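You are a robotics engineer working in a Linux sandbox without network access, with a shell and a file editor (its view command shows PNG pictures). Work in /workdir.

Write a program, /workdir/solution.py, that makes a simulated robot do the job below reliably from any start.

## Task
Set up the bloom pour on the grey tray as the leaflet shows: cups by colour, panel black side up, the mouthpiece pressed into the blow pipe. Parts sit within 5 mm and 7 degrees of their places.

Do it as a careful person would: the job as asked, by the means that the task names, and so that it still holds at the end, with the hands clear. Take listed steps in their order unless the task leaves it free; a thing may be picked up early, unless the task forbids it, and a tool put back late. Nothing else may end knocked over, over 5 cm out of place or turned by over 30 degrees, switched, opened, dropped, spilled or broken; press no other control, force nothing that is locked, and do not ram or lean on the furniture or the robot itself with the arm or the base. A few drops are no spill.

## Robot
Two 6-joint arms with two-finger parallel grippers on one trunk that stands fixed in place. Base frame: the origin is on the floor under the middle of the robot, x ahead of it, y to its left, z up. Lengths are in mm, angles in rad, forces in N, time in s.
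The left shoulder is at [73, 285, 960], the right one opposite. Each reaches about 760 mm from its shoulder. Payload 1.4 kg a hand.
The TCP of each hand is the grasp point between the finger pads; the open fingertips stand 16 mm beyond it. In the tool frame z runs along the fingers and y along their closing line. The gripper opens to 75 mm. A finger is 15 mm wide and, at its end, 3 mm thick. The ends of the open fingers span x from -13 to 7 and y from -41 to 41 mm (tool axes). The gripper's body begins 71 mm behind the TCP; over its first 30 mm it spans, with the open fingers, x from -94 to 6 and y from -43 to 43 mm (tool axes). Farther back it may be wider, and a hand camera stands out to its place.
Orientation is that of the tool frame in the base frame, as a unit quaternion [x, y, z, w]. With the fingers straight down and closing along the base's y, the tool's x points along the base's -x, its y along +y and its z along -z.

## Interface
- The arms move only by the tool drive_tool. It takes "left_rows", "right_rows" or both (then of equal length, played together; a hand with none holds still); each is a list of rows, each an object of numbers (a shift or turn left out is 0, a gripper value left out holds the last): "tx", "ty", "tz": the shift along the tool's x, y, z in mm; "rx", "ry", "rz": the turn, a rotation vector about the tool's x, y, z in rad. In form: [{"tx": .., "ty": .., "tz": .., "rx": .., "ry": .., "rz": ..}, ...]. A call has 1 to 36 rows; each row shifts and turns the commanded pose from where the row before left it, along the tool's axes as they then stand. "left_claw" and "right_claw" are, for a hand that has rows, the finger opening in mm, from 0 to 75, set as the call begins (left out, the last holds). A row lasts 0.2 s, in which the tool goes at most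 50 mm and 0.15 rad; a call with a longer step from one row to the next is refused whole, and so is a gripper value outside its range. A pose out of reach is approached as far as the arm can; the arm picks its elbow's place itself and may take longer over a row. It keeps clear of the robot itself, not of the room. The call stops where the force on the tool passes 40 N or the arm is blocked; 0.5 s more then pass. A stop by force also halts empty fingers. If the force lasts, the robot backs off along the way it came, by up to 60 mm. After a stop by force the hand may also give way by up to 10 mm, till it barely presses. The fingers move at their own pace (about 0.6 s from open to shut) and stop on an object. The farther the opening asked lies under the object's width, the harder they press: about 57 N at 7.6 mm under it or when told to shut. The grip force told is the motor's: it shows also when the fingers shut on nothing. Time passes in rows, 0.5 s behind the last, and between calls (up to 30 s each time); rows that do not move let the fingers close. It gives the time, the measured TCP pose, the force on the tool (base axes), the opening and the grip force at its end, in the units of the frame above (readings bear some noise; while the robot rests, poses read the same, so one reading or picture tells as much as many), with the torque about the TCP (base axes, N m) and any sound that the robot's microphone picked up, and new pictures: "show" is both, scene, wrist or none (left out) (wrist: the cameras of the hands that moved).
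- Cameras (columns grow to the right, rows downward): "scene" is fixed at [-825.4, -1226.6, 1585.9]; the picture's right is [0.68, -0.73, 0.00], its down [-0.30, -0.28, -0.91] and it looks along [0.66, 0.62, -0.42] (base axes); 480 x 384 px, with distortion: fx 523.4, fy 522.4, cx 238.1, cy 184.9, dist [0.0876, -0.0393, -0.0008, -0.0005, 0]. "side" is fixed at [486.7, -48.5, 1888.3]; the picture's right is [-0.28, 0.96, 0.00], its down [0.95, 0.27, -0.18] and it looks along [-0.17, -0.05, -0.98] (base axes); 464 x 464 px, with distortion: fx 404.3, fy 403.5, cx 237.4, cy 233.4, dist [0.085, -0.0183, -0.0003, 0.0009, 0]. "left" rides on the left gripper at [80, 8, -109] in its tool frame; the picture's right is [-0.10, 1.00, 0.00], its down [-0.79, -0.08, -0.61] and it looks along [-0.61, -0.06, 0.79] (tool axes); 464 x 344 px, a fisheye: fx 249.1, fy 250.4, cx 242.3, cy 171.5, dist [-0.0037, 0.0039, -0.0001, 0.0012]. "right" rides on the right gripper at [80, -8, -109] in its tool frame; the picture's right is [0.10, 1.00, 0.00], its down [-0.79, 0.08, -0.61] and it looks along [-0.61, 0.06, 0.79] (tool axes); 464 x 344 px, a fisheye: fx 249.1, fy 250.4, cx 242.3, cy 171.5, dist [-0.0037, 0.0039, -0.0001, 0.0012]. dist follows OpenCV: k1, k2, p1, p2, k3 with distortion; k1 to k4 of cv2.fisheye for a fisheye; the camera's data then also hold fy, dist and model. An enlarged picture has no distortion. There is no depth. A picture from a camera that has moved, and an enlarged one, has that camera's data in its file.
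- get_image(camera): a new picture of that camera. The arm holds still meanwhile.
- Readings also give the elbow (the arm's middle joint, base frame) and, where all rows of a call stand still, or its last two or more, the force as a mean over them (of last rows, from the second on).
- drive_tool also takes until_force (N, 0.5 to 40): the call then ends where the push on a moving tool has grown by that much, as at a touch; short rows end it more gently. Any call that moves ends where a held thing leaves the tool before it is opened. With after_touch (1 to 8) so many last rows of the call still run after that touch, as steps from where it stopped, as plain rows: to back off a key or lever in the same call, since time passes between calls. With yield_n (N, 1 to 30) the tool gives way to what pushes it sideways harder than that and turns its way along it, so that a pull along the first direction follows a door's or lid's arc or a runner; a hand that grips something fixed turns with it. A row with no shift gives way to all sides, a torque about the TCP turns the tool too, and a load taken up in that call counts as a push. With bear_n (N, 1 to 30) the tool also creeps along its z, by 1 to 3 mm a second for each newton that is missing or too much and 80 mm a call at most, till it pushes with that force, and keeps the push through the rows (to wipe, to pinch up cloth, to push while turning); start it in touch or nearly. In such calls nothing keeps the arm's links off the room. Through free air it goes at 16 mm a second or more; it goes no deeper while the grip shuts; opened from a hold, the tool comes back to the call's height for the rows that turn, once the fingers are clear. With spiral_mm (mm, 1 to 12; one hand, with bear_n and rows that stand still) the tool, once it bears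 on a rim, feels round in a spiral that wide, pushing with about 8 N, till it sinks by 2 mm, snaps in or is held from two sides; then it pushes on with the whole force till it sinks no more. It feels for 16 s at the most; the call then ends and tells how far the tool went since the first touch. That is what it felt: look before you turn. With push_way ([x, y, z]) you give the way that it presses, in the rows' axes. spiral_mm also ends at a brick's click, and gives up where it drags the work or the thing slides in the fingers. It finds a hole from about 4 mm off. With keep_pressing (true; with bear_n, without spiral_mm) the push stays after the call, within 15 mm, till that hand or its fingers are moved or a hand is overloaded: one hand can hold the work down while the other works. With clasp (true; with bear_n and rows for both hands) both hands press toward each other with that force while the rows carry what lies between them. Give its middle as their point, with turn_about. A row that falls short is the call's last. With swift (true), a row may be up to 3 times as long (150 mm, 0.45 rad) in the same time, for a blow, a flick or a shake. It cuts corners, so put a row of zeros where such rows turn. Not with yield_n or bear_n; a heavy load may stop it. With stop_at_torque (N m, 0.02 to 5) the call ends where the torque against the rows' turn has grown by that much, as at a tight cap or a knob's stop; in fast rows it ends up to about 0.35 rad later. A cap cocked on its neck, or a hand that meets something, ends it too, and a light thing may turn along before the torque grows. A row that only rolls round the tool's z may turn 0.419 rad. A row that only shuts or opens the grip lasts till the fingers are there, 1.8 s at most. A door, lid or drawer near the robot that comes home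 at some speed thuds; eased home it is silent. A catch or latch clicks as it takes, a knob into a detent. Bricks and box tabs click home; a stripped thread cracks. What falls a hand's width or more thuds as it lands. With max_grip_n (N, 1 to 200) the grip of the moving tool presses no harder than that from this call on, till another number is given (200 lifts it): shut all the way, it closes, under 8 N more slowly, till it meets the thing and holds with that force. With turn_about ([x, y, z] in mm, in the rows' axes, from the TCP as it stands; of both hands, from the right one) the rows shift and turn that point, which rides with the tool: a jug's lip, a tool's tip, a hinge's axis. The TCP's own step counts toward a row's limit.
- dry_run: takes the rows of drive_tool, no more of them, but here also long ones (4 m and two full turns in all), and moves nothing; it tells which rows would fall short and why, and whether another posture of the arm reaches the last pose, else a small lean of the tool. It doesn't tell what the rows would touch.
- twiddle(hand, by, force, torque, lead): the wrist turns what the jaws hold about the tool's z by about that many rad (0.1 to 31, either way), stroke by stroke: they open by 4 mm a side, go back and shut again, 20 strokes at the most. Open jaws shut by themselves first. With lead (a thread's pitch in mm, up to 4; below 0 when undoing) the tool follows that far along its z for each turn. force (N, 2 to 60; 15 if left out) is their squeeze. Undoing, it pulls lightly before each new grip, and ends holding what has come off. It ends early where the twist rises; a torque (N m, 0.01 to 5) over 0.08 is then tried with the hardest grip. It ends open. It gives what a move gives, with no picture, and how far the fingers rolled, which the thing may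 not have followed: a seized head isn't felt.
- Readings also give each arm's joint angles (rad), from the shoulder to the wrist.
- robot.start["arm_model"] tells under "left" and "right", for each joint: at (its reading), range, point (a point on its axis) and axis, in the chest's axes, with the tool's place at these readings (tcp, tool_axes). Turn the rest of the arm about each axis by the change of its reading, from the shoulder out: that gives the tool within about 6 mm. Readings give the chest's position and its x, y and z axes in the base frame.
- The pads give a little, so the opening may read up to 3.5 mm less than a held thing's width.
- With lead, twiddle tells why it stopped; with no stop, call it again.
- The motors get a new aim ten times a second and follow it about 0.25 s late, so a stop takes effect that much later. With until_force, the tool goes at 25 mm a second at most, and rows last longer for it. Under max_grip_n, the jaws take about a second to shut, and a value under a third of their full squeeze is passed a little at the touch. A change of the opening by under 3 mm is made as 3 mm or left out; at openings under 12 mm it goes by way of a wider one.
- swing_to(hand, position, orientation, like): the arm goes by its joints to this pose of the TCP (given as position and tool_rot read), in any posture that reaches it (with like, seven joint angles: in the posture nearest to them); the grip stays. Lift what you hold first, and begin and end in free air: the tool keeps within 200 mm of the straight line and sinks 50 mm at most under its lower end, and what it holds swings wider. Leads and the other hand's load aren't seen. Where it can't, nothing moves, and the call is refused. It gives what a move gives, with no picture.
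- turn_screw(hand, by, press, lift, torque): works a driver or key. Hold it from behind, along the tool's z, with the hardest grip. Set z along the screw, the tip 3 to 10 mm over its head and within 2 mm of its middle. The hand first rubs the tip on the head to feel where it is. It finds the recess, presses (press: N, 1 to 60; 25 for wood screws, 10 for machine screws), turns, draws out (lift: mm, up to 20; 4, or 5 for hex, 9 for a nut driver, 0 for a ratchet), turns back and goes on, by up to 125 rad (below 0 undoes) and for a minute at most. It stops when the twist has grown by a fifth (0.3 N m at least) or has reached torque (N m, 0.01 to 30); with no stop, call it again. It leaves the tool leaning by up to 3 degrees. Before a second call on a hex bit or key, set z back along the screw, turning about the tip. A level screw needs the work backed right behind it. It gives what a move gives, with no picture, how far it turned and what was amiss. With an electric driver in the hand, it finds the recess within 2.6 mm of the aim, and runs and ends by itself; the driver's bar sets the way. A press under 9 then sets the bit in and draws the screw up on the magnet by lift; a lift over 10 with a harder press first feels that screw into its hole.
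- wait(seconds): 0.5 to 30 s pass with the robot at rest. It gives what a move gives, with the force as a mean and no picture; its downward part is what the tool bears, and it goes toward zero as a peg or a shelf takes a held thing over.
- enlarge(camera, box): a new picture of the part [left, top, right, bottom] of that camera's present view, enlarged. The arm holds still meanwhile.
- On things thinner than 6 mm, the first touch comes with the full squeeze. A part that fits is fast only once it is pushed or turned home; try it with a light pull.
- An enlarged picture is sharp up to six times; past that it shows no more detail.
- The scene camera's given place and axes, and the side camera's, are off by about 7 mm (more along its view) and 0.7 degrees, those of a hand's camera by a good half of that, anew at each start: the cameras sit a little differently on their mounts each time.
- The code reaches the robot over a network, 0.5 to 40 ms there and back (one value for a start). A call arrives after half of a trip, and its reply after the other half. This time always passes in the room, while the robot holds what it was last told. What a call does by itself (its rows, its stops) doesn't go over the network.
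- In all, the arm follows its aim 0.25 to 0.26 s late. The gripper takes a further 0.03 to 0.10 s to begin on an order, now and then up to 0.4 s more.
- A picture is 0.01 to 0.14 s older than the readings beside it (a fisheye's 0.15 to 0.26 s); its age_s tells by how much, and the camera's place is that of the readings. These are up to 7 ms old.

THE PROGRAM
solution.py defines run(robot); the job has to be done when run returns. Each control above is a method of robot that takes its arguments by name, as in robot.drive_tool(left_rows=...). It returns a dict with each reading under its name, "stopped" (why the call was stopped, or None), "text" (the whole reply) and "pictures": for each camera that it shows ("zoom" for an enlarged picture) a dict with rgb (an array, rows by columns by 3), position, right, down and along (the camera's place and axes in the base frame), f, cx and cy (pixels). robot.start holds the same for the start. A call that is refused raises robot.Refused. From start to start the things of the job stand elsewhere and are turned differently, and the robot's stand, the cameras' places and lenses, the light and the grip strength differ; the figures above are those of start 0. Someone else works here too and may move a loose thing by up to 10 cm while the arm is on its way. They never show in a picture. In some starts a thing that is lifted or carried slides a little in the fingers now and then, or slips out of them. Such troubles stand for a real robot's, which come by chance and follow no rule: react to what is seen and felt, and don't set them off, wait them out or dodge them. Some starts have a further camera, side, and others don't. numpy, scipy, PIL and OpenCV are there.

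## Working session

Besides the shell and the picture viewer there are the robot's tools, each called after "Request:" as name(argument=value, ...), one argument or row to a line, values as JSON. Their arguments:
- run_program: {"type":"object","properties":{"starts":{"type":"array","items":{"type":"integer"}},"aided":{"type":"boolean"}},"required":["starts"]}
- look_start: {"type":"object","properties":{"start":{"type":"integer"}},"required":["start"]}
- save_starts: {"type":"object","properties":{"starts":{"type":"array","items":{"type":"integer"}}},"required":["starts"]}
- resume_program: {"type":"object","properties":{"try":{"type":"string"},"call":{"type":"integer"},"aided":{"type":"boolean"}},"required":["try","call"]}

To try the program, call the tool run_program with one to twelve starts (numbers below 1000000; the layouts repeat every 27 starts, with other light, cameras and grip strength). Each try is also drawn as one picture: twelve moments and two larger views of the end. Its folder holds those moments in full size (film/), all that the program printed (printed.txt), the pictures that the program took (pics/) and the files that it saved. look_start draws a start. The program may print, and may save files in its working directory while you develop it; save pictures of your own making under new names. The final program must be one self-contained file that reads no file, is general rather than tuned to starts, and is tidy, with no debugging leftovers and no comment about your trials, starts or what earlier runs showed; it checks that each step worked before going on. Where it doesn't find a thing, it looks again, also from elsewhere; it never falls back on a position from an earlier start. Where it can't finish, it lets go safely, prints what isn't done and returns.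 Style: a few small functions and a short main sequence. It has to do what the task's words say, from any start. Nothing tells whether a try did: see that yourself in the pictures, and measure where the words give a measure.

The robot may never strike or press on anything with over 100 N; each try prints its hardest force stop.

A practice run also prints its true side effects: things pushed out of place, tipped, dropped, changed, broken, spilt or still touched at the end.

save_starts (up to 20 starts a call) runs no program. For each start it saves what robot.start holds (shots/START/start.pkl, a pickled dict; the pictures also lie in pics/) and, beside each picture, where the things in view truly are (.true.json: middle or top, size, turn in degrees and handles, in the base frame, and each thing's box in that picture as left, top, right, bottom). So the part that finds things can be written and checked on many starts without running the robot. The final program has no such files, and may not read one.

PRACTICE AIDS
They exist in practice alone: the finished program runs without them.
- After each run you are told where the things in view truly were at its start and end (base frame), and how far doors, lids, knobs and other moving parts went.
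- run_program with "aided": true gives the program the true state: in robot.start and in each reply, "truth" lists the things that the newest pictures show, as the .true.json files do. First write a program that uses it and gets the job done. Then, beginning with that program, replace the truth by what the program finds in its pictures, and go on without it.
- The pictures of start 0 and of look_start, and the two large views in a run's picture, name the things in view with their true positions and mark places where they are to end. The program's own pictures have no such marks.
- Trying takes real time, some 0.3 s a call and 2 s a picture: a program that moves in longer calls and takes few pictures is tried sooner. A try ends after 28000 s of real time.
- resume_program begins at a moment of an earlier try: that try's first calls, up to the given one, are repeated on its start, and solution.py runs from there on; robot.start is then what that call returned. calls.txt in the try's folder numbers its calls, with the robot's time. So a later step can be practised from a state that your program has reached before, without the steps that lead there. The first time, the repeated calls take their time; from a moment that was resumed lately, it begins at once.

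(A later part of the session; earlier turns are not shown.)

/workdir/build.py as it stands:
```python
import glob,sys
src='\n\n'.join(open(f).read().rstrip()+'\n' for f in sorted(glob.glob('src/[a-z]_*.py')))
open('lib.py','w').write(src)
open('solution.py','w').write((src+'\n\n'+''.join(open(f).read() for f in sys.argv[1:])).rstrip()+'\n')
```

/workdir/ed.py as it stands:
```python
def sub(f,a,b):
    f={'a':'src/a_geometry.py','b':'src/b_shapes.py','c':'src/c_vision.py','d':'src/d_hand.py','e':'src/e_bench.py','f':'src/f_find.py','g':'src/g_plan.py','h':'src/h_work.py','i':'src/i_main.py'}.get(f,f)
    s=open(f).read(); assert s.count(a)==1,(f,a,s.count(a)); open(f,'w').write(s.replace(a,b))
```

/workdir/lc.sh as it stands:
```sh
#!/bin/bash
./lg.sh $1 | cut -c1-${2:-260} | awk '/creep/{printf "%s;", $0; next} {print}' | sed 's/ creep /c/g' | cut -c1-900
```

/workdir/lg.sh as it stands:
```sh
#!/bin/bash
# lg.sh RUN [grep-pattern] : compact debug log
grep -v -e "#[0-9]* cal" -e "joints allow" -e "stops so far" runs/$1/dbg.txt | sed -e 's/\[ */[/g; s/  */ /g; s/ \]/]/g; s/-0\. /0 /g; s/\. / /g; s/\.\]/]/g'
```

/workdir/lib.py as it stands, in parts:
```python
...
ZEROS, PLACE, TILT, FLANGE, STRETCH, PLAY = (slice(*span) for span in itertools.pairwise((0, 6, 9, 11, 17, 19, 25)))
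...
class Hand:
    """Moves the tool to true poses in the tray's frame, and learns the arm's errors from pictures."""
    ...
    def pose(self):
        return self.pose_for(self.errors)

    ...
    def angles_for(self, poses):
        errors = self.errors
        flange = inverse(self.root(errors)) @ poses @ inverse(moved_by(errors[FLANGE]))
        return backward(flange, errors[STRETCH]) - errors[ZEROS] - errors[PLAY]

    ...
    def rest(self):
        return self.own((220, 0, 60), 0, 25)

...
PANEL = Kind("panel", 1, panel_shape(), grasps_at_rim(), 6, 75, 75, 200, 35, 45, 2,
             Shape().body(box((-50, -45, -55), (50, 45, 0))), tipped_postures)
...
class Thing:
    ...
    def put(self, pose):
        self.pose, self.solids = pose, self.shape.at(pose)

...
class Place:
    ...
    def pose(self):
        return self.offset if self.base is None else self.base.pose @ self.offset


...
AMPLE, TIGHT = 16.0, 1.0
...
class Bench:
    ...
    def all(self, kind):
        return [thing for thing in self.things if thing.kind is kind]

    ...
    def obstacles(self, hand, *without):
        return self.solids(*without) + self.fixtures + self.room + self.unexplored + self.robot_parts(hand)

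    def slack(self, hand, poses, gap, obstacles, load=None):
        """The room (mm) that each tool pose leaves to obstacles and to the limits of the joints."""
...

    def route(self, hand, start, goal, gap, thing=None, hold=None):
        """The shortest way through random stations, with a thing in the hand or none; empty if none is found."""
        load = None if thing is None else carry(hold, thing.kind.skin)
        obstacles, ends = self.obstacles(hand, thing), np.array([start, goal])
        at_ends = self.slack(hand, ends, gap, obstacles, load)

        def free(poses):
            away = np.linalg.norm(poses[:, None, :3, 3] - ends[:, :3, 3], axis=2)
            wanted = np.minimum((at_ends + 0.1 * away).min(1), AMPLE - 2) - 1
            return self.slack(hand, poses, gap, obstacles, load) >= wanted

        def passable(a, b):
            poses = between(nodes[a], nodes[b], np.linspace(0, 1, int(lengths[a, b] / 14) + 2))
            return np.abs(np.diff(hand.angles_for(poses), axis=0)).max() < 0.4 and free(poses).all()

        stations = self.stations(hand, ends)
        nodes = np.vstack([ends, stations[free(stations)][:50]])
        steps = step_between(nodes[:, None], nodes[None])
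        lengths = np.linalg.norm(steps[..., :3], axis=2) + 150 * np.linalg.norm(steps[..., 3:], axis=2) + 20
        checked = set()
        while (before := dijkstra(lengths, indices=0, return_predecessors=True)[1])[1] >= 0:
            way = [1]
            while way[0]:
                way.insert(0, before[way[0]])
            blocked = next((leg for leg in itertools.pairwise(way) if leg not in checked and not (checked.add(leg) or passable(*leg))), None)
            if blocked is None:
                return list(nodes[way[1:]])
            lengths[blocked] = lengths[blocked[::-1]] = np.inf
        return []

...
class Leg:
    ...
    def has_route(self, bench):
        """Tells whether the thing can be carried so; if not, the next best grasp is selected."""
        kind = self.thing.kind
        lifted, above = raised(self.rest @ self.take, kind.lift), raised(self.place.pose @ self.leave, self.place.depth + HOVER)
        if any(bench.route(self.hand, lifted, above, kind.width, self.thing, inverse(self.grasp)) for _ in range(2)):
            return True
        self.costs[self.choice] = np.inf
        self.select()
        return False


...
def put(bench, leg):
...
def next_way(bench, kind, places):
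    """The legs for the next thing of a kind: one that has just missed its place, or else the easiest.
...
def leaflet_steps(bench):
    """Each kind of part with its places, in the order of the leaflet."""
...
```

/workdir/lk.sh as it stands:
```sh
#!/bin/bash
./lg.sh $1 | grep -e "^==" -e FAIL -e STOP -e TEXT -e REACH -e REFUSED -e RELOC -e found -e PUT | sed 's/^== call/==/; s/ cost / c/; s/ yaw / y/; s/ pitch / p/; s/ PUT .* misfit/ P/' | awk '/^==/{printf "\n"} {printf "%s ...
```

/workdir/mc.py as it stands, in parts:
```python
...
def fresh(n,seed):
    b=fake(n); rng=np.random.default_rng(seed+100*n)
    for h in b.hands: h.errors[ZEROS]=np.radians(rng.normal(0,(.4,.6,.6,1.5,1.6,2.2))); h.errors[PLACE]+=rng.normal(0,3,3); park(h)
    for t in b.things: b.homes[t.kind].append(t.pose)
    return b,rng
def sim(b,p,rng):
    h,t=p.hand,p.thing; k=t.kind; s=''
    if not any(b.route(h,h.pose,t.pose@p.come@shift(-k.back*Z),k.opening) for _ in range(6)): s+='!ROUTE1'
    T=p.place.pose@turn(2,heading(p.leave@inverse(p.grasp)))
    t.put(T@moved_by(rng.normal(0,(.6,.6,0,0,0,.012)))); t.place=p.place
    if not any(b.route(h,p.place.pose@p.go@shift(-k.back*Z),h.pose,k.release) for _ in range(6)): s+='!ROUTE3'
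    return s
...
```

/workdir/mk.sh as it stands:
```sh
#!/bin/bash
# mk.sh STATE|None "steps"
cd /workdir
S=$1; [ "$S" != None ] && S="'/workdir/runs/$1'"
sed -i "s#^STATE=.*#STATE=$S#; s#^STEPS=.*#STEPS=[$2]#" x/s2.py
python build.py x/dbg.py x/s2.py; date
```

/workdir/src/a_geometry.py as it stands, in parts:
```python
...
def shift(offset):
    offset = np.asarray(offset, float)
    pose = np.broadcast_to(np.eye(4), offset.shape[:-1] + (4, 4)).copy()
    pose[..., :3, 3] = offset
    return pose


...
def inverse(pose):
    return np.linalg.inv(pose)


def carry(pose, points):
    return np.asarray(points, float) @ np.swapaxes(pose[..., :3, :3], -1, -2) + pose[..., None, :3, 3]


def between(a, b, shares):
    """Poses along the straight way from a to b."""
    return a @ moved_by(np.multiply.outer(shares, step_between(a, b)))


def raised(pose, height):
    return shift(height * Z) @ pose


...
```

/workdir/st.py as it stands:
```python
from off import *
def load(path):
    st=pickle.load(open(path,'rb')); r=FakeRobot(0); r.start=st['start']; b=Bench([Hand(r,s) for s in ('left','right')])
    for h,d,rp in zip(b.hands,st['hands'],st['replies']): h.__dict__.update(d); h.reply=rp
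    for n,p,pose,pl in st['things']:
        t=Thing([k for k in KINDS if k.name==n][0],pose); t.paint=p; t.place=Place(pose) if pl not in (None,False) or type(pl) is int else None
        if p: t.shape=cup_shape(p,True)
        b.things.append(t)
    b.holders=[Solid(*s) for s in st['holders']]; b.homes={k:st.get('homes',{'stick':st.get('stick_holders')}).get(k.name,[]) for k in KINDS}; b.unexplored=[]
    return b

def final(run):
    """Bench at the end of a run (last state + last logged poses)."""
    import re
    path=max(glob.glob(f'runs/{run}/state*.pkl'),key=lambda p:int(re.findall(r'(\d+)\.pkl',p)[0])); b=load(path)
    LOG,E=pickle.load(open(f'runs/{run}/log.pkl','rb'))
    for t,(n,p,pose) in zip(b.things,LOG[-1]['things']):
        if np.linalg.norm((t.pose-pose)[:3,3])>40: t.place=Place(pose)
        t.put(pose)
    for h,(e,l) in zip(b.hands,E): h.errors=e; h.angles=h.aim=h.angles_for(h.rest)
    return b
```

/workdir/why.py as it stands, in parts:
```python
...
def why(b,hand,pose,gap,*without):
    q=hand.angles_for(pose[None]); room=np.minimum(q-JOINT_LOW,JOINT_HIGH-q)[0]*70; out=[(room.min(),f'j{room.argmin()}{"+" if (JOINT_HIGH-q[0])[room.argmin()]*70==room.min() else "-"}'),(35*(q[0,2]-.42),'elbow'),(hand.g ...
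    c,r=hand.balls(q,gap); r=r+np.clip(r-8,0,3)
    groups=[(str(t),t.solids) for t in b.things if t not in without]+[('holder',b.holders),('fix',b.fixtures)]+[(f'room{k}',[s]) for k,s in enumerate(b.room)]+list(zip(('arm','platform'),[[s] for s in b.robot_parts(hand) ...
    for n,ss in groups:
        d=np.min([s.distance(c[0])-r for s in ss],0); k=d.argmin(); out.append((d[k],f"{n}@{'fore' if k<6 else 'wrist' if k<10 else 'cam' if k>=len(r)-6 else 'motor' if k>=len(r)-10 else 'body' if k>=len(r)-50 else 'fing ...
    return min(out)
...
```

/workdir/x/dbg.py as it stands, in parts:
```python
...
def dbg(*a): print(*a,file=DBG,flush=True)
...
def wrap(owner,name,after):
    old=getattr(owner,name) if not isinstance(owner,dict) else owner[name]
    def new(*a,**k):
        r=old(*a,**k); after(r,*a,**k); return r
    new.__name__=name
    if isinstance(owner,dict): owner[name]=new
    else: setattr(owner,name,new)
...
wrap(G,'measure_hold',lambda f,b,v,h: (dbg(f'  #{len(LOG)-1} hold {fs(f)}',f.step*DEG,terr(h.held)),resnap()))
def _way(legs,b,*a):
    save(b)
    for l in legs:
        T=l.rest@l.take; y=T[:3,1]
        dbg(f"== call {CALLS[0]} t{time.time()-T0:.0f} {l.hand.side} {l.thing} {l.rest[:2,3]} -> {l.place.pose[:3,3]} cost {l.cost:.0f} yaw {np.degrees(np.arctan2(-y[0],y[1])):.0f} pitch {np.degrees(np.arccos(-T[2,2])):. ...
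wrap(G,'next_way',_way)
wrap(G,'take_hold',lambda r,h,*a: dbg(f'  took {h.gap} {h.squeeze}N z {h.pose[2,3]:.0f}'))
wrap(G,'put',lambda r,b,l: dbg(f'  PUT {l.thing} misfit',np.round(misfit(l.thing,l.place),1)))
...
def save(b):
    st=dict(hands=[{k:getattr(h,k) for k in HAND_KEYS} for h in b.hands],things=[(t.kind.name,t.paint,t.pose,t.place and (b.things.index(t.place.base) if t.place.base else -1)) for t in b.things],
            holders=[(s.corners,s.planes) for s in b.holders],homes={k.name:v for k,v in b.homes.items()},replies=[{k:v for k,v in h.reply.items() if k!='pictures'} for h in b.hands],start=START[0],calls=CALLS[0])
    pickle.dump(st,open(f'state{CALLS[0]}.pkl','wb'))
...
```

```bash
cd /workdir && cat > q4.py <<'E'
from mc import *
from why import why
b,rng=fresh(1,0)
for kind,places in leaflet_steps(b)[:3]:
    for p in places:
        t=[t for t in b.all(kind) if t.place is None and t.paint==p.paint][0]; t.put(p.pose); t.place=p
leg=next_way(b,*leaflet_steps(b)[3])[0]; h=leg.hand; G=leg.thing.pose@leg.come@shift(-45*Z)
print(np.degrees(h.angles),np.degrees(h.angles_for(G)),G[:3,3],h.pose[:3,3],why(b,h,G,75))
for P in between(h.pose,G,np.linspace(0,1,14)): print(P[:3,3],np.degrees(h.angles_for(P)),why(b,h,P,75))
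q0,q1=h.angles,h.angles_for(G)
for s in np.linspace(0,1,8):
    h.angles=q0+(q1-q0)*s; print(h.pose[:3,3],why(b,h,h.pose,75))
E
python q4.py | sed 's/np.float64//g' | cut -c1-150
```

```text
[ -0.4 -25.4 115.5  63.9  -2.8   2.9] [ 60.9  68.3  67.7 -23.  -26.  -97. ] [-66.3 181.5  92.1] [-161.3 -449.2  290.8] ((12.576957810704272), 'pot@bod
[-161.3 -449.2  290.8] [ -0.4 -25.4 115.5  63.9  -2.8   2.9] ((29.511967067434032), 'j3+')
[-154.  -400.7  275.6] [ 14.9 -29.4 123.2  53.8   2.6   5.9] ((37.18876927071945), 'guard')
[-146.7 -352.1  260.3] [ 29.  -29.9 129.5  42.8   8.8   6.3] ((35.9868267680242), 'guard')
[-139.4 -303.6  245. ] [ 40.4 -27.2 134.5  30.1  14.2   3.4] ((49.51151346975039), 'j2+')
[-132.1 -255.1  229.7] [ 48.8 -21.5 138.2  15.7  17.7  -2.9] ((44.98408859131954), 'j2+')
[-124.8 -206.6  214.4] [ 54.7 -13.4 140.3   0.1  18.8 -11.6] ((42.39958438438802), 'j2+')
[-117.5 -158.1  199.1] [ 58.4  -3.5 140.3 -15.2  17.7 -21.8] ((42.32508665244184), 'j2+')
[-110.2 -109.6  183.8] [ 60.7   7.5 138.  -28.6  14.4 -32.6] ((45.21886530419542), 'j2+')
[-102.9  -61.1  168.6] [ 61.9  18.4 133.1 -38.4   9.4 -43.4] ((51.19637541787861), 'j2+')
[-95.5 -12.6 153.3] [ 62.3  28.6 125.8 -44.    3.2 -54. ] ((47.40077261185753), 'pot@finger')
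[-88.2  35.9 138. ] [ 62.2  38.2 116.1 -45.4  -3.9 -64.4] ((30.54820013994025), 'pot@finger')
[-80.9  84.5 122.7] [ 61.8  47.5 104.  -42.6 -11.4 -74.8] ((14.31049916167885), 'pot@finger')
[-73.6 133.  107.4] [ 61.4  57.   88.6 -35.4 -18.9 -85.6] ((0.025599413262270332), 'pot@finger')
[-66.3 181.5  92.1] [ 60.9  68.3  67.7 -23.  -26.  -97. ] ((12.576957810704243), 'pot@body')
[-161.3 -449.2  290.8] ((29.511967067434032), 'j3+')
[ -76.2 -403.3  288.7] ((44.664994901139316), 'j3+')
[  -1.3 -330.9  275.9] ((47.522568920264526), 'elbow')
[  52.9 -235.4  253.1] ((43.34502162425761), 'elbow')
[  77.4 -124.5  221.6] ((39.16747432825066), 'elbow')
[ 66.1  -9.3 183. ] ((34.9899270322437), 'elbow')
[ 17.1  97.2 139.3] ((30.812379736236775), 'elbow')
[-66.3 181.5  92.1] ((12.576957810704243), 'pot@body')
```

```bash
cd /workdir && cat >> q4.py <<'E'
print()
h.angles=q0
for z in (0,5,10,20,30,70,120): print(z,why(b,h,raised(G,z),75),b.slack(h,raised(G,z)[None],75,b.obstacles(h)))
for z in (70,120):
    print([round(float(s)) for s in b.slack(h,between(h.pose,raised(G,z),np.linspace(0,1,30)),75,b.obstacles(h))])
print([len(b.route(h,h.pose,G,75)) for _ in range(8)])
E
python q4.py | sed 's/np.float64//g' | cut -c1-150 | tail -11
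```

```text
0 ((12.576957810704272), 'pot@body') [12.6]
5 ((12.844691920287007), 'panel@finger') [12.8]
10 ((12.844691920286978), 'panel@finger') [12.8]
20 ((12.844691920286865), 'panel@finger') [12.8]
30 ((19.130412100274867), 'panel@finger') [16.]
70 ((19.253973514636357), 'arm@body') [16.]
120 ((-24.091995219319813), 'arm@body') [-24.1]
[16, 16, 16, 16, 16, 16, 16, 16, 16, 16, 16, 16, 16, 16, 16, 16, 16, 16, 16, 16, 16, 16, 16, 16, 16, 16, 16, 11, 13, 16]
[16, 16, 16, 16, 16, 16, 16, 16, 16, 16, 16, 16, 16, 16, 16, 16, 16, 16, 16, 16, 16, 16, 16, 16, 16, 8, -6, -19, -25, -24]
[0, 0, 0, 0, 0, 0, 2, 0]
```

```bash
cd /workdir && cat > e4.py <<'E'
from ed import sub
sub('e','''    def route(self, hand, start, goal, gap, thing=None, hold=None):
        """The shortest way through random stations, with a thing in the hand or none; empty if none is found."""
''','''    def route(self, *trip):
        """A way with as much room as can be found; empty if there is none."""
        return next(filter(None, (self.route_with(room, *trip) for room in (13, 10, 7))), [])

    def route_with(self, room, hand, start, goal, gap, thing=None, hold=None):
        """The shortest way through random stations that leaves so much room (mm), except near its ends."""
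''')
sub('e','np.minimum((at_ends + 0.1 * away).min(1), AMPLE - 2) - 1','np.minimum((at_ends + 0.1 * away).min(1) - 1, room)')
sub('g','any(bench.route(self.hand, lifted, above, kind.width, self.thing, inverse(self.grasp)) for _ in range(2))','bench.route(self.hand, lifted, above, kind.width, self.thing, inverse(self.grasp))')
sub('mc.py','k.opening) for _ in range(6)','k.opening) for _ in range(3)')
sub('mc.py','k.release) for _ in range(6)','k.release) for _ in range(3)')
E
python e4.py; python build.py; export OMP_NUM_THREADS=1 OPENBLAS_NUM_THREADS=1; (timeout 570 python mc.py stick 3 1 6 > v/mc1.txt &  timeout 570 python mc.py stick 2 7 0 2 3 > v/mc2.txt; wait); cat v/mc1.txt v/mc2.txt | cut -c1-420
```

```text
1 0 (100, 150) t13 stick -192>126:l[9+14 y-0 p50 h88s] -233>63:l[5+11 y-0 p60 h119s] -315>0:r[5+10 y-0 p70 h119s] -274>-63:r[3+6 y-0 p60 h88] -356>-126:r[6+7 y-0 p50 h100s]
1 1 (100, 150) t14 stick -192>126:l[9+11 y-0 p50 h88s] -233>0:r[5+10 y-0 p70 h119s] -315>-192:r[4+4 y-0 p40 h119] -193>63:l[4+11 y1 p50 h100] -274>-63:r[3+7 y-0 p60 h88s] -356>-126:r[6+7 y-0 p50 h100s]
1 2 (100, 150) t13 stick -192>0:l[6+5 y-0 p50 h100] -0>126:l[6+8 y-89 p30 h88s] -233>63:l[5+17 y-0 p60 h119s] -315>0:r[5+9 y-0 p70 h119] -274>-126:r[3+7 y-0 p50 h100s] -356>-63:r[11+9 y-0 p60 h119s]
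6 0 (100, 100) t10 stick -192>126:l[9+9 y-0 p60 h88s] -315>63:r[5+10 y-0 p70 h119s] -233>0:r[5+7 y-0 p70 h119] -274>-63:r[3+4 y-0 p60 h88] -356>-126:r[6+4 y-0 p50 h100]
6 1 (100, 100) t11 stick -192>126:l[8+10 y-0 p60 h88s] -315>63:r[5+10 y-0 p70 h119s] -233>0:r[5+7 y-0 p70 h119] -274>-126:r[3+6 y-0 p50 h100] -356>-63:r[7+10 y-0 p50 h110s]
6 2 (100, 100) t11 stick -192>126:l[9+9 y-0 p60 h88s] -315>63:r[5+10 y-0 p70 h119s] -233>0:r[5+7 y-0 p70 h119] -274>-63:r[3+4 y-0 p60 h88] -356>-126:r[6+5 y-0 p50 h100]
7 0 (50, 50) t10 stick -192>126:l[7+6 y-0 p60 h100] -315>63:r[6+5 y-0 p50 h100] -356>0:r[5+4 y-0 p40 h88] -233>-63:r[4+4 y-0 p40 h119] -274>-126:r[3+4 y-0 p20 h100]
7 1 (50, 50) t11 stick -192>126:l[6+6 y-0 p60 h100] -356>63:r[6+5 y-0 p50 h100] -315>0:r[6+4 y-0 p50 h100] -233>-63:r[4+4 y-0 p40 h119] -274>-126:r[3+4 y-0 p20 h100]
0 0 (0, 0) t13 stick -315>126:r[6+4 y-0 p50 h100] -356>63:r[6+4 y-0 p30 h100] -274>0:r[4+4 y-0 p20 h119] -233>-63:r[4+4 y-0 p20 h119] -192>-126:r[3+4 y-0 p10 h100]
0 1 (0, 0) t12 stick -315>126:r[6+4 y-0 p50 h100] -356>63:r[6+4 y-0 p30 h100] -274>0:r[4+4 y-0 p20 h119] -233>-63:r[4+4 y-0 p10 h119] -192>-126:r[3+4 y-0 p10 h100]
2 0 (0, 50) t13 stick -192>126:l[5+4 y-0 p50 h110] -315>63:r[4+5 y-0 p40 h119] -274>0:r[4+4 y-0 p30 h119] -233>-63:r[3+4 y-0 p20 h100] -356>-126:r[3+4 y-0 p10 h100]
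2 1 (0, 50) t14 stick -356>126:r[6+4 y-0 p50 h100] -315>63:r[4+4 y-0 p40 h119] -274>0:r[4+4 y-0 p30 h119] -233>-63:r[4+4 y-0 p20 h119] -192>-126:r[4+4 y-0 p10 h100]
3 0 (50, 0) t11 stick -274>126:r[6+5 y-0 p60 h100] -315>63:r[6+4 y-0 p50 h100] -233>0:r[4+4 y-0 p40 h119] -192>-63:r[3+4 y-0 p20 h88] -356>-126:r[3+4 y-0 p10 h100]
3 1 (50, 0) t10 stick -274>126:r[6+6 y-0 p50 h100] -315>63:r[6+4 y-0 p50 h100] -233>0:r[4+4 y-0 p40 h119] -192>-63:r[3+4 y-0 p20 h88] -356>-126:r[4+4 y-0 p20 h100]
```

```bash
cd /workdir && cat > e5.py <<'E'
from ed import sub
s=open('x/dbg.py').read()
a=s.index('def _way(legs'); b=s.index("wrap(G,'take_hold'")
s=s[:a]+'''_bring=bring
def bring(b,l):
    save(b); T=l.rest@l.take; y=T[:3,1]
    dbg(f"== call {CALLS[0]} t{time.time()-T0:.0f} {l.hand.side} {l.thing} {l.rest[:2,3]} -> {l.place.pose[:3,3]} cost {l.cost:.0f} yaw {np.degrees(np.arctan2(-y[0],y[1])):.0f} pitch {np.degrees(np.arccos(-T[2,2])):.0f} h {l.grasp[2,3]:.0f}")
    NOW[:]=[l.thing]
    return _bring(b,l)
NOW=[]
def panel_truth(h,tag):
    if not(NOW and NOW[0].kind is PANEL and 'truth' in h.robot.start): return
    T=h.robot.get_image(camera='scene')['truth']; hh=BENCH[0].hands[1]; o=np.r_[np.round((np.array([47.7,73.1])-hh.errors[PLACE][:2])/50)*50+(342.3,-3.1),729]
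    dbg('  TRUE',tag,[(np.round(np.array(t['centre'])-o,1).tolist(),t.get('yaw')) for t in T if 'panel' in t['name'] or 'pot' in t['name'] and tag!='x'],'belief',carry(h.pose@h.hold if h.held else NOW[0].pose,[3*Z])[0])
_grip=Hand.grip
def grip(h,o,*a):
    m=o==0 or h.held
    if m: panel_truth(h,'before')
    _grip(h,o,*a)
    if m: panel_truth(h,'after')
Hand.grip=grip
wrap(G,'let_go',lambda r,b,h,*a: panel_truth(h,'away'))
_print=print
def print(*a,**k):
    _print(*a,**k)
    if 'file' not in k: dbg('  SAY',*a)
'''+s[b:]
open('x/dbg.py','w').write(s)
E
python e5.py; sed -i 's/-e RELOC -e found -e PUT/-e RELOC -e found -e PUT -e SAY/; s/| sed .s\/^== call/| sed -E "s\/stopped in row [0-9]+ .(left|right) hand.: \/\/; s\/; the commanded.*\/\/" &/' lk.sh; cat lk.sh; ./mk.sh None ""; export OMP_NUM_THREADS=1 OPENBLAS_NUM_THREADS=1; nohup python mc.py all 1 0 1 2 3 4 5 6 7 8 9 10 11 12 13 14 15 16 17 18 19 > v/mc3.txt 2>&1 &
```

```text
#!/bin/bash
./lg.sh $1 | grep -e "^==" -e FAIL -e STOP -e TEXT -e REACH -e REFUSED -e RELOC -e found -e PUT -e SAY | sed -E "s/stopped in row [0-9]+ .(left|right) hand.: //; s/; the commanded.*//" | sed 's/^== call/==/; s/ cost / c/; s/ yaw / y/; s/ pitch / p/; s/ PUT .* misfit/ P/' | awk '/^==/{printf "\n"} {printf "%s;", $0}' | cut -c1-${2:-330}; echo
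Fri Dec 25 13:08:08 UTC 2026
```

Request:
run_program(
  starts=[0,4,7,13],
  aided=true,
)

```text
start 0: the program ran to its end; ended at 686 s after 535 calls; force stops 0; side effects: bs pot0 broken; picture: runs/047_start0/film.png
truly, at the start (base frame, mm): stand pot middle [472.0, 236.0, 759.0], turned -101.0 degrees; stand pot middle [442.0, 362.0, 759.0], turned 180.0 degrees; primed oval panel middle [267.0, 302.0, 787.0], turned -90.0 degrees; mixing stick middle [483.0, -195.0, 794.0], turned 0.0 degrees; lidded black paint cup middle [292.0, -308.0, 754.0], turned -90.0 degrees; lidded white paint cup middle [220.0, -404.0, 754.0], turned -76.0 degrees; stand pot middle [387.0, -300.0, 759.0], turned -80.0 degrees; lidded pink paint cup middle [217.0, -308.0, 754.0], turned -90.0 degrees; mixing stick middle [483.0, -318.0, 794.0], turned 0.0 degrees; mixing stick middle [483.0, -236.0, 794.0], turned 0.0 degrees; lidded yellow paint cup middle [217.0, -228.0, 754.0], turned -90.0 degrees; mixing stick middle [483.0, -359.0, 794.0], turned 0.0 degrees; lidded purple paint cup middle [292.0, -228.0, 754.0], turned -90.0 degrees; activator bottle middle [326.0, -403.0, 771.0], turned -24.0 degrees; short blow pipe middle [377.0, -395.0, 802.0], turned 180.0 degrees; mixing stick middle [483.0, -277.0, 794.0], turned 0.0 degrees
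truly, at the end (base frame, mm): stand pot middle [348.0, -4.0, 764.0], turned -54.0 degrees; stand pot middle [442.0, 361.0, 759.0], turned -180.0 degrees; primed oval panel middle [267.0, 302.0, 787.0], turned -90.0 degrees; mixing stick middle [483.0, -195.0, 794.0], turned 0.0 degrees; lidded black paint cup middle [455.0, 123.0, 759.0], turned -90.0 degrees; lidded white paint cup middle [455.0, 60.0, 759.0], turned 90.0 degrees; stand pot middle [387.0, -300.0, 759.0], turned -80.0 degrees; lidded pink paint cup middle [453.0, -66.0, 759.0], turned 93.0 degrees; mixing stick middle [483.0, -318.0, 794.0], turned 0.0 degrees; mixing stick middle [483.0, -236.0, 794.0], turned 0.0 degrees; lidded yellow paint cup middle [453.0, -129.0, 759.0], turned -90.0 degrees; mixing stick middle [483.0, -359.0, 794.0], turned 0.0 degrees; lidded purple paint cup middle [454.0, -5.0, 759.0], turned -90.0 degrees; activator bottle middle [378.0, 125.0, 776.0], turned 18.0 degrees; short blow pipe middle [377.0, -395.0, 802.0], turned 180.0 degrees; mixing stick middle [483.0, -277.0, 794.0], turned 0.0 degrees
Giving up: the pot was not found again
Not done: pot, panel, stick, pipe, mouthpiece
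real 1373 cpu 148

start 4: the program ran to its end; ended at 1208 s after 932 calls; force stops 0; side effects: none; picture: runs/047_start4/film.png
truly, at the start (base frame, mm): stand pot middle [542.0, 387.0, 759.0], turned -130.0 degrees; stand pot middle [542.0, 512.0, 759.0], turned 180.0 degrees; primed oval panel middle [367.0, 452.0, 787.0], turned -90.0 degrees; mixing stick middle [583.0, -45.0, 794.0], turned 0.0 degrees; lidded black paint cup middle [392.0, -158.0, 754.0], turned -90.0 degrees; lidded white paint cup middle [295.0, -242.0, 754.0], turned 81.0 degrees; stand pot middle [487.0, -150.0, 759.0], turned -80.0 degrees; lidded pink paint cup middle [317.0, -158.0, 754.0], turned -90.0 degrees; mixing stick middle [583.0, -168.0, 794.0], turned 0.0 degrees; mixing stick middle [583.0, -86.0, 794.0], turned 0.0 degrees; lidded yellow paint cup middle [317.0, -78.0, 754.0], turned -90.0 degrees; mixing stick middle [583.0, -209.0, 794.0], turned 0.0 degrees; lidded purple paint cup middle [392.0, -78.0, 754.0], turned -90.0 degrees; activator bottle middle [521.0, -65.0, 771.0], turned 91.0 degrees; short blow pipe middle [477.0, -245.0, 802.0], turned 180.0 degrees; mixing stick middle [583.0, -127.0, 794.0], turned 0.0 degrees
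truly, at the end (base frame, mm): stand pot middle [448.0, 146.0, 764.0], turned -82.0 degrees; stand pot middle [360.0, 199.0, 764.0], turned 90.0 degrees; primed oval panel middle [391.0, 147.0, 797.0], turned -90.0 degrees; mixing stick middle [553.0, 270.0, 803.0], turned -87.0 degrees; lidded black paint cup middle [555.0, 272.0, 759.0], turned -89.0 degrees; lidded white paint cup middle [554.0, 209.0, 759.0], turned -90.0 degrees; stand pot middle [362.0, 92.0, 764.0], turned -30.0 degrees; lidded pink paint cup middle [554.0, 84.0, 759.0], turned -90.0 degrees; mixing stick middle [584.0, -168.0, 794.0], turned 0.0 degrees; mixing stick middle [555.0, 19.0, 803.0], turned -91.0 degrees; lidded yellow paint cup middle [554.0, 21.0, 759.0], turned -91.0 degrees; mixing stick middle [584.0, -209.0, 794.0], turned 0.0 degrees; lidded purple paint cup middle [553.0, 147.0, 759.0], turned -90.0 degrees; activator bottle middle [477.0, 274.0, 776.0], turned 92.0 degrees; short blow pipe middle [477.0, -245.0, 802.0], turned 180.0 degrees; mixing stick middle [584.0, -127.0, 794.0], turned 0.0 degrees
the panel was not lifted
things have been moved near the stick
things have been moved near the stick
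Giving up: the stick was not found again
Not done: stick, pipe, mouthpiece
real 2399 cpu 250

start 7: the program ran to its end; ended at 1687 s after 1610 calls; force stops 0; side effects: bs cup yellow on the floor; bs stick0 is still touched; bs stick1 is still touched; picture: runs/047_start7/film.png
truly, at the start (base frame, mm): stand pot middle [492.0, 287.0, 759.0], turned -130.0 degrees; stand pot middle [492.0, 412.0, 759.0], turned 180.0 degrees; primed oval panel middle [317.0, 352.0, 787.0], turned -90.0 degrees; mixing stick middle [533.0, -145.0, 794.0], turned 0.0 degrees; lidded black paint cup middle [342.0, -258.0, 754.0], turned -90.0 degrees; lidded white paint cup middle [241.0, -326.0, 754.0], turned 93.0 degrees; stand pot middle [437.0, -250.0, 759.0], turned -80.0 degrees; lidded pink paint cup middle [267.0, -258.0, 754.0], turned -90.0 degrees; mixing stick middle [533.0, -268.0, 794.0], turned 0.0 degrees; mixing stick middle [533.0, -186.0, 794.0], turned 0.0 degrees; lidded yellow paint cup middle [267.0, -178.0, 754.0], turned -90.0 degrees; mixing stick middle [533.0, -309.0, 794.0], turned 0.0 degrees; lidded purple paint cup middle [342.0, -178.0, 754.0], turned -90.0 degrees; activator bottle middle [330.0, -358.0, 771.0], turned 100.0 degrees; short blow pipe middle [427.0, -345.0, 802.0], turned 180.0 degrees; mixing stick middle [533.0, -227.0, 794.0], turned 0.0 degrees
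truly, at the end (base frame, mm): stand pot middle [399.0, 47.0, 764.0], turned 143.0 degrees; stand pot middle [312.0, 100.0, 764.0], turned -180.0 degrees; primed oval panel middle [343.0, 48.0, 797.0], turned -90.0 degrees; mixing stick middle [283.0, -265.0, 985.0], turned -2.0 degrees; lidded black paint cup middle [505.0, 174.0, 759.0], turned -90.0 degrees; lidded white paint cup middle [504.0, 112.0, 759.0], turned 90.0 degrees; stand pot middle [309.0, -7.0, 764.0], turned -126.0 degrees; lidded pink paint cup middle [272.0, -267.0, 928.0], turned -2.0 degrees; mixing stick middle [504.0, 108.0, 803.0], turned 90.0 degrees; mixing stick middle [285.0, -261.0, 970.0], turned -2.0 degrees; lidded yellow paint cup middle [154.0, -529.0, 22.0], turned 178.0 degrees; mixing stick middle [503.0, 50.0, 803.0], turned 90.0 degrees; lidded purple paint cup middle [504.0, 47.0, 759.0], turned -91.0 degrees; activator bottle middle [427.0, 176.0, 776.0], turned -160.0 degrees; short blow pipe middle [427.0, -345.0, 802.0], turned 180.0 degrees; mixing stick middle [506.0, 177.0, 803.0], turned 90.0 degrees
the stick does not go into its place
the stick does not go into its place
the stick does not go into its place
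the stick does not go into its place
Giving up: the stick cannot be put down
Not done: stick, pipe, mouthpiece
real 3890 cpu 167

start 13: the program ran to its end; ended at 853 s after 704 calls; force stops 0; side effects: bs pot1 broken; picture: runs/047_start13/film.png
truly, at the start (base frame, mm): stand pot middle [442.0, 287.0, 759.0], turned -130.0 degrees; stand pot middle [442.0, 412.0, 759.0], turned 180.0 degrees; primed oval panel middle [267.0, 352.0, 787.0], turned -90.0 degrees; mixing stick middle [483.0, -145.0, 794.0], turned 0.0 degrees; lidded black paint cup middle [292.0, -258.0, 754.0], turned -90.0 degrees; lidded white paint cup middle [217.0, -338.0, 754.0], turned -90.0 degrees; stand pot middle [387.0, -250.0, 759.0], turned -80.0 degrees; lidded pink paint cup middle [217.0, -258.0, 754.0], turned -90.0 degrees; mixing stick middle [483.0, -268.0, 794.0], turned 0.0 degrees; mixing stick middle [483.0, -186.0, 794.0], turned 0.0 degrees; lidded yellow paint cup middle [217.0, -178.0, 754.0], turned -90.0 degrees; mixing stick middle [483.0, -309.0, 794.0], turned 0.0 degrees; lidded purple paint cup middle [292.0, -178.0, 754.0], turned -90.0 degrees; activator bottle middle [292.0, -338.0, 771.0], turned -90.0 degrees; short blow pipe middle [377.0, -345.0, 802.0], turned 180.0 degrees; mixing stick middle [483.0, -227.0, 794.0], turned 0.0 degrees
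truly, at the end (base frame, mm): stand pot middle [442.0, 287.0, 759.0], turned -130.0 degrees; stand pot middle [442.0, 412.0, 759.0], turned 180.0 degrees; primed oval panel middle [267.0, 352.0, 787.0], turned -90.0 degrees; mixing stick middle [484.0, -145.0, 794.0], turned 0.0 degrees; lidded black paint cup middle [455.0, 173.0, 759.0], turned -91.0 degrees; lidded white paint cup middle [453.0, 110.0, 759.0], turned -90.0 degrees; stand pot middle [387.0, -250.0, 759.0], turned -80.0 degrees; lidded pink paint cup middle [454.0, -18.0, 759.0], turned -90.0 degrees; mixing stick middle [483.0, -268.0, 794.0], turned 0.0 degrees; mixing stick middle [484.0, -186.0, 794.0], turned 0.0 degrees; lidded yellow paint cup middle [454.0, -81.0, 759.0], turned -90.0 degrees; mixing stick middle [483.0, -309.0, 794.0], turned 0.0 degrees; lidded purple paint cup middle [454.0, 46.0, 759.0], turned 89.0 degrees; activator bottle middle [377.0, 176.0, 776.0], turned 56.0 degrees; short blow pipe middle [377.0, -345.0, 802.0], turned 180.0 degrees; mixing stick middle [483.0, -227.0, 794.0], turned 0.0 degrees
the bottle does not go into its place
Giving up: the pot was not found again
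Not done: pot, panel, stick, pipe, mouthpiece
real 1728 cpu 159
```

```bash
cd /workdir; for r in 0 13; do ./lk.sh 047_start$r 300 | tail -4; ./lc.sh 047_start$r | tail -14 | cut -c1-400; done
```

```text
== 359 t904 right bottle [-16 -399.8] -> [35 128 5] c17 y33 p50 h 42; P [1.5 0.1];
== 419 t1039 left pot [129.5 239.2] -> [6 0 5] c7 y-90 p0 h 56; P [1.2 0.1];
== 473 t1154 left pot [99.5 364.8] -> [-82 -54 5] c8 y-14 p0 h 56; TEXT 491 heard: crack; RELOCATE pot; SAY Giving up: the pot was not found again; SAY Not done: pot, panel, stick, pipe, mouthpiece; SAY real 1373 cpu 148;

c2mm n1 [-0.3 -0.7 0.2] w0.8 f3; grip 65 -> 65.9 0.2N z 56.3
 TEXT 491 heard: crack
 grip 75 -> 75.0 0.0N z 56.3
 grip 63 -> 63.0 0.0N z 56.3
 grip 75 -> 75.0 0.0N z 56.3
 grip 62 -> 62.0 0.0N z 56.3
 grip 75 -> 75.0 0.0N z 56.3
 took 75.0 0.0N z 56
 grip 75 -> 75.0 0.0N z 56.3
c1mm n1 [-0.4 -0.4 0.2] w0.2 f1;c17mm n4 [-2.8 -0.7 -2] w2.9 f3; #92 refit pot 204/0.34 [-0.3 -2.8 -2.1 -0.8 0.3 -0.4] -> [99.5 365 0.1] yaw 0 lean 0.2 ERR[-0.2 0.9 0.1]
 RELOCATE pot
 SAY Giving up: the pot was not found again
 SAY Not done: pot, panel, stick, pipe, mouthpiece
 SAY real 1373 cpu 148
== 408 t1024 right bottle [-50.5 -385.2] -> [35 128 5] c16 y-82 p20 h 42; creep 9mm n8 FAIL [-3.5 -5.9 -3.1] w9.5 f9; creep 9mm n8 FAIL [5 8.1 1.5] w7.9 f11; creep 13mm n7 FAIL [3.7 5.8 -0.2] w9.2 f6; creep 9mm n7 FAIL [0 0.8 0.3] w3.2 f3; creep 9mm n11 FAIL [2.2 3.4 2.5] w4.0 f5; SAY the bottle doe
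== 571 t1364 right bottle [-52.6 -382.9] -> [35 128 5] c16 y-68 p30 h 42; P [0.5 0];
== 637 t1494 left pot [99.9 240.3] -> [-82 -54 5] c7 y-59 p0 h 56; STOP 657 the held thing left the tool; STOP 662 the held thing left the tool; TEXT 662 heard: crack; RELOCATE pot; SAY Giving up: the pot was not found again; SAY Not done: pot, panel, stick, pipe, mouthpiece; SAY real 1728 cpu 159;

 grip 75 -> 74.9 0.1N z 56.3
 STOP 662 stopped in row 3 (left hand): the held thing left the tool; the commanded pose is now the measured one
 TEXT 662 heard: crack
 grip 64 -> 64.0 0.0N z 56.3
 grip 75 -> 74.9 0.0N z 56.3
 grip 62 -> 62.0 0.1N z 56.3
 grip 75 -> 74.9 0.1N z 56.3
 took 74.9 0.1N z 56
 grip 75 -> 74.9 0.1N z 56.3
c1mm n1 [-0.4 0.3 -0.3] w0.0 f1;c18mm n4 [-0.9 0.2 -2.1] w1.3 f3; #113 refit pot 214/0.36 [-2.4 -2.6 -6.1 0 0.7 -2.2] -> [101.4 240.8 0.6] yaw 4 lean 0.2 ERR[1.6 0.8 0.6]
 RELOCATE pot
 SAY Giving up: the pot was not found again
 SAY Not done: pot, panel, stick, pipe, mouthpiece
 SAY real 1728 cpu 159
```

```bash
cd /workdir && for r in 0 4 7 13; do echo "-- $r"; ./lg.sh 047_start$r | awk '/^==/{on=($6=="pot")} on' | grep -e "^==" -e grip -e STOP -e TEXT -e refit -e hold | cut -c1-130 | head -32; done; tail -n +490 runs/047_start0/calls.txt | head -4 | cut -c1-400
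```

```text
-- 0
== call 419 t1039 left pot [129.5 239.2] -> [6 0 5] cost 7 yaw -90 pitch 0 h 56
 grip 75 -> 75.0 0.1N z 286.5
 #80 refit pot 401/0.68 [0.9 -0.5 -0.1 -0.1 0 -0.8] -> [130.4 238.7 0.3] yaw -1 lean 0.1 ERR[0.7 -0.4 0.3]
 #81 refit pot 189/0.68 [0.4 -0.3 0 0 0 -1.3] -> [130.8 238.4 0.2] yaw -2 lean 0.1 ERR[1.1 -0.7 0.2]
 grip 65 -> 65.2 1.6N z 55.8
 #83 hold 283/0.56 [0.3 0 -1.5 0.4 -0.2 0.1] ERR[0.6 0.5 -0.1]
 #85 hold 286/0.56 [0.2 0.1 -0.7 -0.1 -0.1 0] ERR[0.6 0 1]
 grip 75 -> 75.0 0.2N z 59.7
 #87 refit pot 413/0.70 [-0.6 -1 0 -0.1 0 -0.7] -> [6.3 -1.2 5] yaw 44 lean 0.1 ERR[0.5 -0.2 -0]
== call 473 t1154 left pot [99.5 364.8] -> [-82 -54 5] cost 8 yaw -14 pitch 0 h 56
 grip 75 -> 75.0 0.1N z 291.4
 #89 refit pot 432/0.72 [0.3 0.4 0 0.1 -0.1 -1.2] -> [99.8 365.3 0.7] yaw 0 lean 0.1 ERR[0.1 0.1 0.7]
 #90 refit pot 169/0.61 [-0.3 -0.2 -0.6 0 0 -0] -> [99.5 365 0.1] yaw 0 lean 0.2 ERR[-0.2 -0.1 0.1]
 grip 65 -> 65.9 0.2N z 56.3
 TEXT 491 heard: crack
 grip 75 -> 75.0 0.0N z 56.3
 grip 63 -> 63.0 0.0N z 56.3
 grip 75 -> 75.0 0.0N z 56.3
 grip 62 -> 62.0 0.0N z 56.3
 grip 75 -> 75.0 0.0N z 56.3
 grip 75 -> 75.0 0.0N z 56.3
 #92 refit pot 204/0.34 [-0.3 -2.8 -2.1 -0.8 0.3 -0.4] -> [99.5 365 0.1] yaw 0 lean 0.2 ERR[-0.2 0.9 0.1]
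-- 4
== call 373 t915 left pot [100 240] -> [6 0 5] cost 7 yaw -75 pitch 0 h 56
 grip 75 -> 75.0 0.1N z 295.5
 #71 refit pot 443/0.73 [0.4 0 0.1 0 -0.1 -2] -> [100.4 239.9 0.6] yaw -2 lean 0.1 ERR[0.7 -0.2 0.6]
 #72 refit pot 221/0.79 [-0.6 1.1 -0.4 0.1 0.1 0.1] -> [99.8 241.1 0.1] yaw -2 lean 0.1 ERR[0.1 0.9 0.1]
 grip 65 -> 65.3 1.8N z 55.4
 #74 hold 380/0.74 [0.1 0.2 -1.1 -0.1 0 0] ERR[0.8 0.6 -0]
 #76 hold 377/0.73 [0 0 0 0 -0.1 0.1] ERR[0 -0.2 0.4]
 grip 75 -> 75.0 0.0N z 59.6
 #78 refit pot 447/0.76 [-0.2 -0.9 -0.1 0 0 0] -> [6.5 -0.7 4.9] yaw 45 lean 0.1 ERR[0.8 0.1 -0.1]
== call 430 t1038 right pot [44.4 -296.4] -> [-82 -54 5] cost 9 yaw 117 pitch 0 h 56
 grip 75 -> 75.0 0.1N z 292.4
 #80 refit pot 398/0.67 [-1 -0.3 -0.7 0.2 0.2 -1.6] -> [43.4 -296.6 -0.6] yaw -5 lean 0.3 ERR[-1.2 0.2 -0.6]
 #81 refit pot 192/0.69 [-0.3 0.3 0 -0.1 0 -0.2] -> [43.2 -296.3 -0.6] yaw -5 lean 0.2 ERR[-1.4 0.5 -0.6]
 STOP 447 stopped in row 3 (right hand): the held thing left the tool; the commanded pose is now the measured one
 grip 65 -> 65.1 1.0N z 53.7
 grip 75 -> 75.0 0.1N z 53.7
 STOP 452 stopped in row 3 (right hand): the held thing left the tool; the commanded pose is now the measured one
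 grip 64 -> 64.3 1.4N z 53.7
 #83 hold 322/0.63 [0.5 0.2 -1.1 -0.1 -0.1 0.1] ERR[0.8 -0.2 0.8]
 #85 hold 340/0.67 [0.1 0 -0.1 0 0 0.1] ERR[0.4 -0.1 1.3]
 grip 75 -> 75.0 0.0N z 60.0
 #87 refit pot 432/0.73 [0.2 -1.8 0 0.2 0.1 0] -> [-80.6 -55.1 5] yaw 45 lean 0.3 ERR[-0.1 -0.2 -0]
== call 486 t1152 left pot [100.3 365] -> [-82 54 5] cost 10 yaw 77 pitch 30 h 56
 grip 75 -> 75.0 0.0N z 296.8
 #89 refit pot 379/0.72 [0.1 0.5 0.2 0.1 0 -0.8] -> [100.4 365.5 0.6] yaw 1 lean 0.1 ERR[0.7 0.4 0.6]
 #90 refit pot 189/0.72 [-0.3 1.1 -0.2 0.2 0 -0.5] -> [100 366.7 0.4] yaw 0 lean 0.3 ERR[0.3 1.4 0.4]
 STOP 506 stopped in row 2 (left hand): the held thing left the tool; the commanded pose is now the measured one
 grip 65 -> 63.6 2.6N z 56.5
 #92 hold 310/0.61 [-1.6 0.1 0.2 -0.1 1.4 0.1] ERR[1.4 -0.2 -1.6]
 #94 hold 328/0.65 [0.1 0 -0.2 0.1 0 0] ERR[-0.3 0.8 -2]
 grip 75 -> 74.5 0.0N z 58.7
 #96 refit pot 412/0.77 [-0.4 0.1 0.5 0.1 0 0.3] -> [-81.9 54.4 5.5] yaw -90 lean 0.1 ERR[0.3 0.3 0.5]
-- 7
== call 458 t1113 left pot [100 240.3] -> [6 0 5] cost 7 yaw 60 pitch 0 h 56
 grip 75 -> 74.8 0.0N z 293.3
 #80 refit pot 468/0.78 [0 0.8 0.6 0.3 0 -1.5] -> [100.1 241.1 1] yaw -2 lean 0.3 ERR[0.3 0.8 1]
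 #81 refit pot 247/0.89 [1.1 -0.2 -1.1 0.1 -0.1 -0.5] -> [101.2 240.8 -0] yaw -2 lean 0.5 ERR[1.4 0.5 -0]
 STOP 479 stopped in row 3 (left hand): the held thing left the tool; the commanded pose is now the measured one
 grip 65 -> 64.9 1.6N z 56.1
 #83 hold 366/0.71 [0.2 0.3 -1.8 0 0.1 0.1] ERR[0.7 0.5 0.3]
 #85 hold 384/0.74 [0 0 0 0.1 0 0.1] ERR[-0.2 0.8 -0.6]
 grip 75 -> 75.1 0.1N z 58.8
 #87 refit pot 439/0.73 [0.3 1.4 0 0.1 0 -0.2] -> [7.4 -0.3 5] yaw -90 lean 0.1 ERR[0.7 0.7 -0]
== call 512 t1226 right pot [44.6 -296.9] -> [-82 -54 5] cost 8 yaw 92 pitch 10 h 56
 grip 75 -> 75.1 0.1N z 292.8
 #89 refit pot 422/0.66 [-0.6 0.1 0.4 0 0.2 0.7] -> [44 -296.8 0.4] yaw 3 lean 0.2 ERR[-0.6 0.1 0.4]
 #90 refit pot 215/0.72 [1.7 0.1 -0.1 0.1 -0.2 -0] -> [45.7 -296.6 0.3] yaw 3 lean 0.1 ERR[1 0.3 0.3]
 STOP 528 stopped in row 3 (right hand): the held thing left the tool; the commanded pose is now the measured one
 grip 64 -> 64.3 2.0N z 57.7
 #92 hold 406/0.76 [0.1 0.2 -0.9 -0.3 0 0.4] ERR[0.7 -0.4 1.3]
 #94 hold 404/0.76 [0.1 0 -0.1 -0.1 0 0.5] ERR[0.8 0.7 1.4]
 grip 75 -> 75.1 0.0N z 62.9
 #96 refit pot 456/0.71 [-0.8 -0.8 0.6 0 0.1 1] -> [-83.1 -54 5.6] yaw -44 lean 0.1 ERR[0.2 -0.2 0.6]
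== call 568 t1334 left pot [99.9 365.5] -> [-82 54 5] cost 9 yaw -14 pitch 0 h 56
 grip 75 -> 75.1 0.1N z 292.5
 #98 refit pot 417/0.69 [0.4 0.5 0 0.1 -0.2 -1] -> [100.4 366 0.9] yaw -0 lean 0.2 ERR[0.6 0.8 0.9]
 #99 refit pot 220/0.79 [0.2 0.3 -1.5 0.1 0 -0.1] -> [100.5 366.3 -0.6] yaw -0 lean 0.2 ERR[0.7 1.1 -0.6]
 STOP 585 stopped in row 3 (left hand): the held thing left the tool; the commanded pose is now the measured one
 grip 65 -> 65.3 1.6N z 54.1
 #101 hold 294/0.58 [-0.1 0.1 -3.8 -0.4 -0.2 0.1] ERR[-0.3 0.9 1.8]
 #103 hold 315/0.62 [0.1 0.1 -0.3 0.1 -0.1 -0.1] ERR[-1.5 1.4 1.5]
 grip 75 -> 75.1 0.1N z 57.3
 #105 refit pot 457/0.77 [1.5 -0.6 0.5 0.1 0 0.1] -> [-80.5 53.4 5.5] yaw 0 lean 0.1 ERR[0.7 0.3 0.5]
-- 13
== call 637 t1494 left pot [99.9 240.3] -> [-82 -54 5] cost 7 yaw -59 pitch 0 h 56
 grip 75 -> 74.9 0.0N z 294.7
 #110 refit pot 461/0.77 [0.7 0.1 -0.1 -0.1 -0.1 0.3] -> [100.6 240.4 0.4] yaw 2 lean 0.1 ERR[0.8 0.3 0.4]
 #111 refit pot 228/0.83 [0.8 0.4 0.2 0 -0.1 2.3] -> [101.4 240.8 0.6] yaw 4 lean 0.2 ERR[1.6 0.8 0.6]
 STOP 657 stopped in row 3 (left hand): the held thing left the tool; the commanded pose is now the measured one
 grip 65 -> 65.1 0.7N z 56.3
 grip 75 -> 74.9 0.1N z 56.3
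 STOP 662 stopped in row 3 (left hand): the held thing left the tool; the commanded pose is now the measured one
 TEXT 662 heard: crack
 grip 64 -> 64.0 0.0N z 56.3
 grip 75 -> 74.9 0.0N z 56.3
 grip 62 -> 62.0 0.1N z 56.3
 grip 75 -> 74.9 0.1N z 56.3
 grip 75 -> 74.9 0.1N z 56.3
 #113 refit pot 214/0.36 [-2.4 -2.6 -6.1 0 0.7 -2.2] -> [101.4 240.8 0.6] yaw 4 lean 0.2 ERR[1.6 0.8 0.6]
490 576.0 s drive_tool
491 577.2 s swing_to
492 578.3 s drive_tool
493 579.0 s swing_to
```

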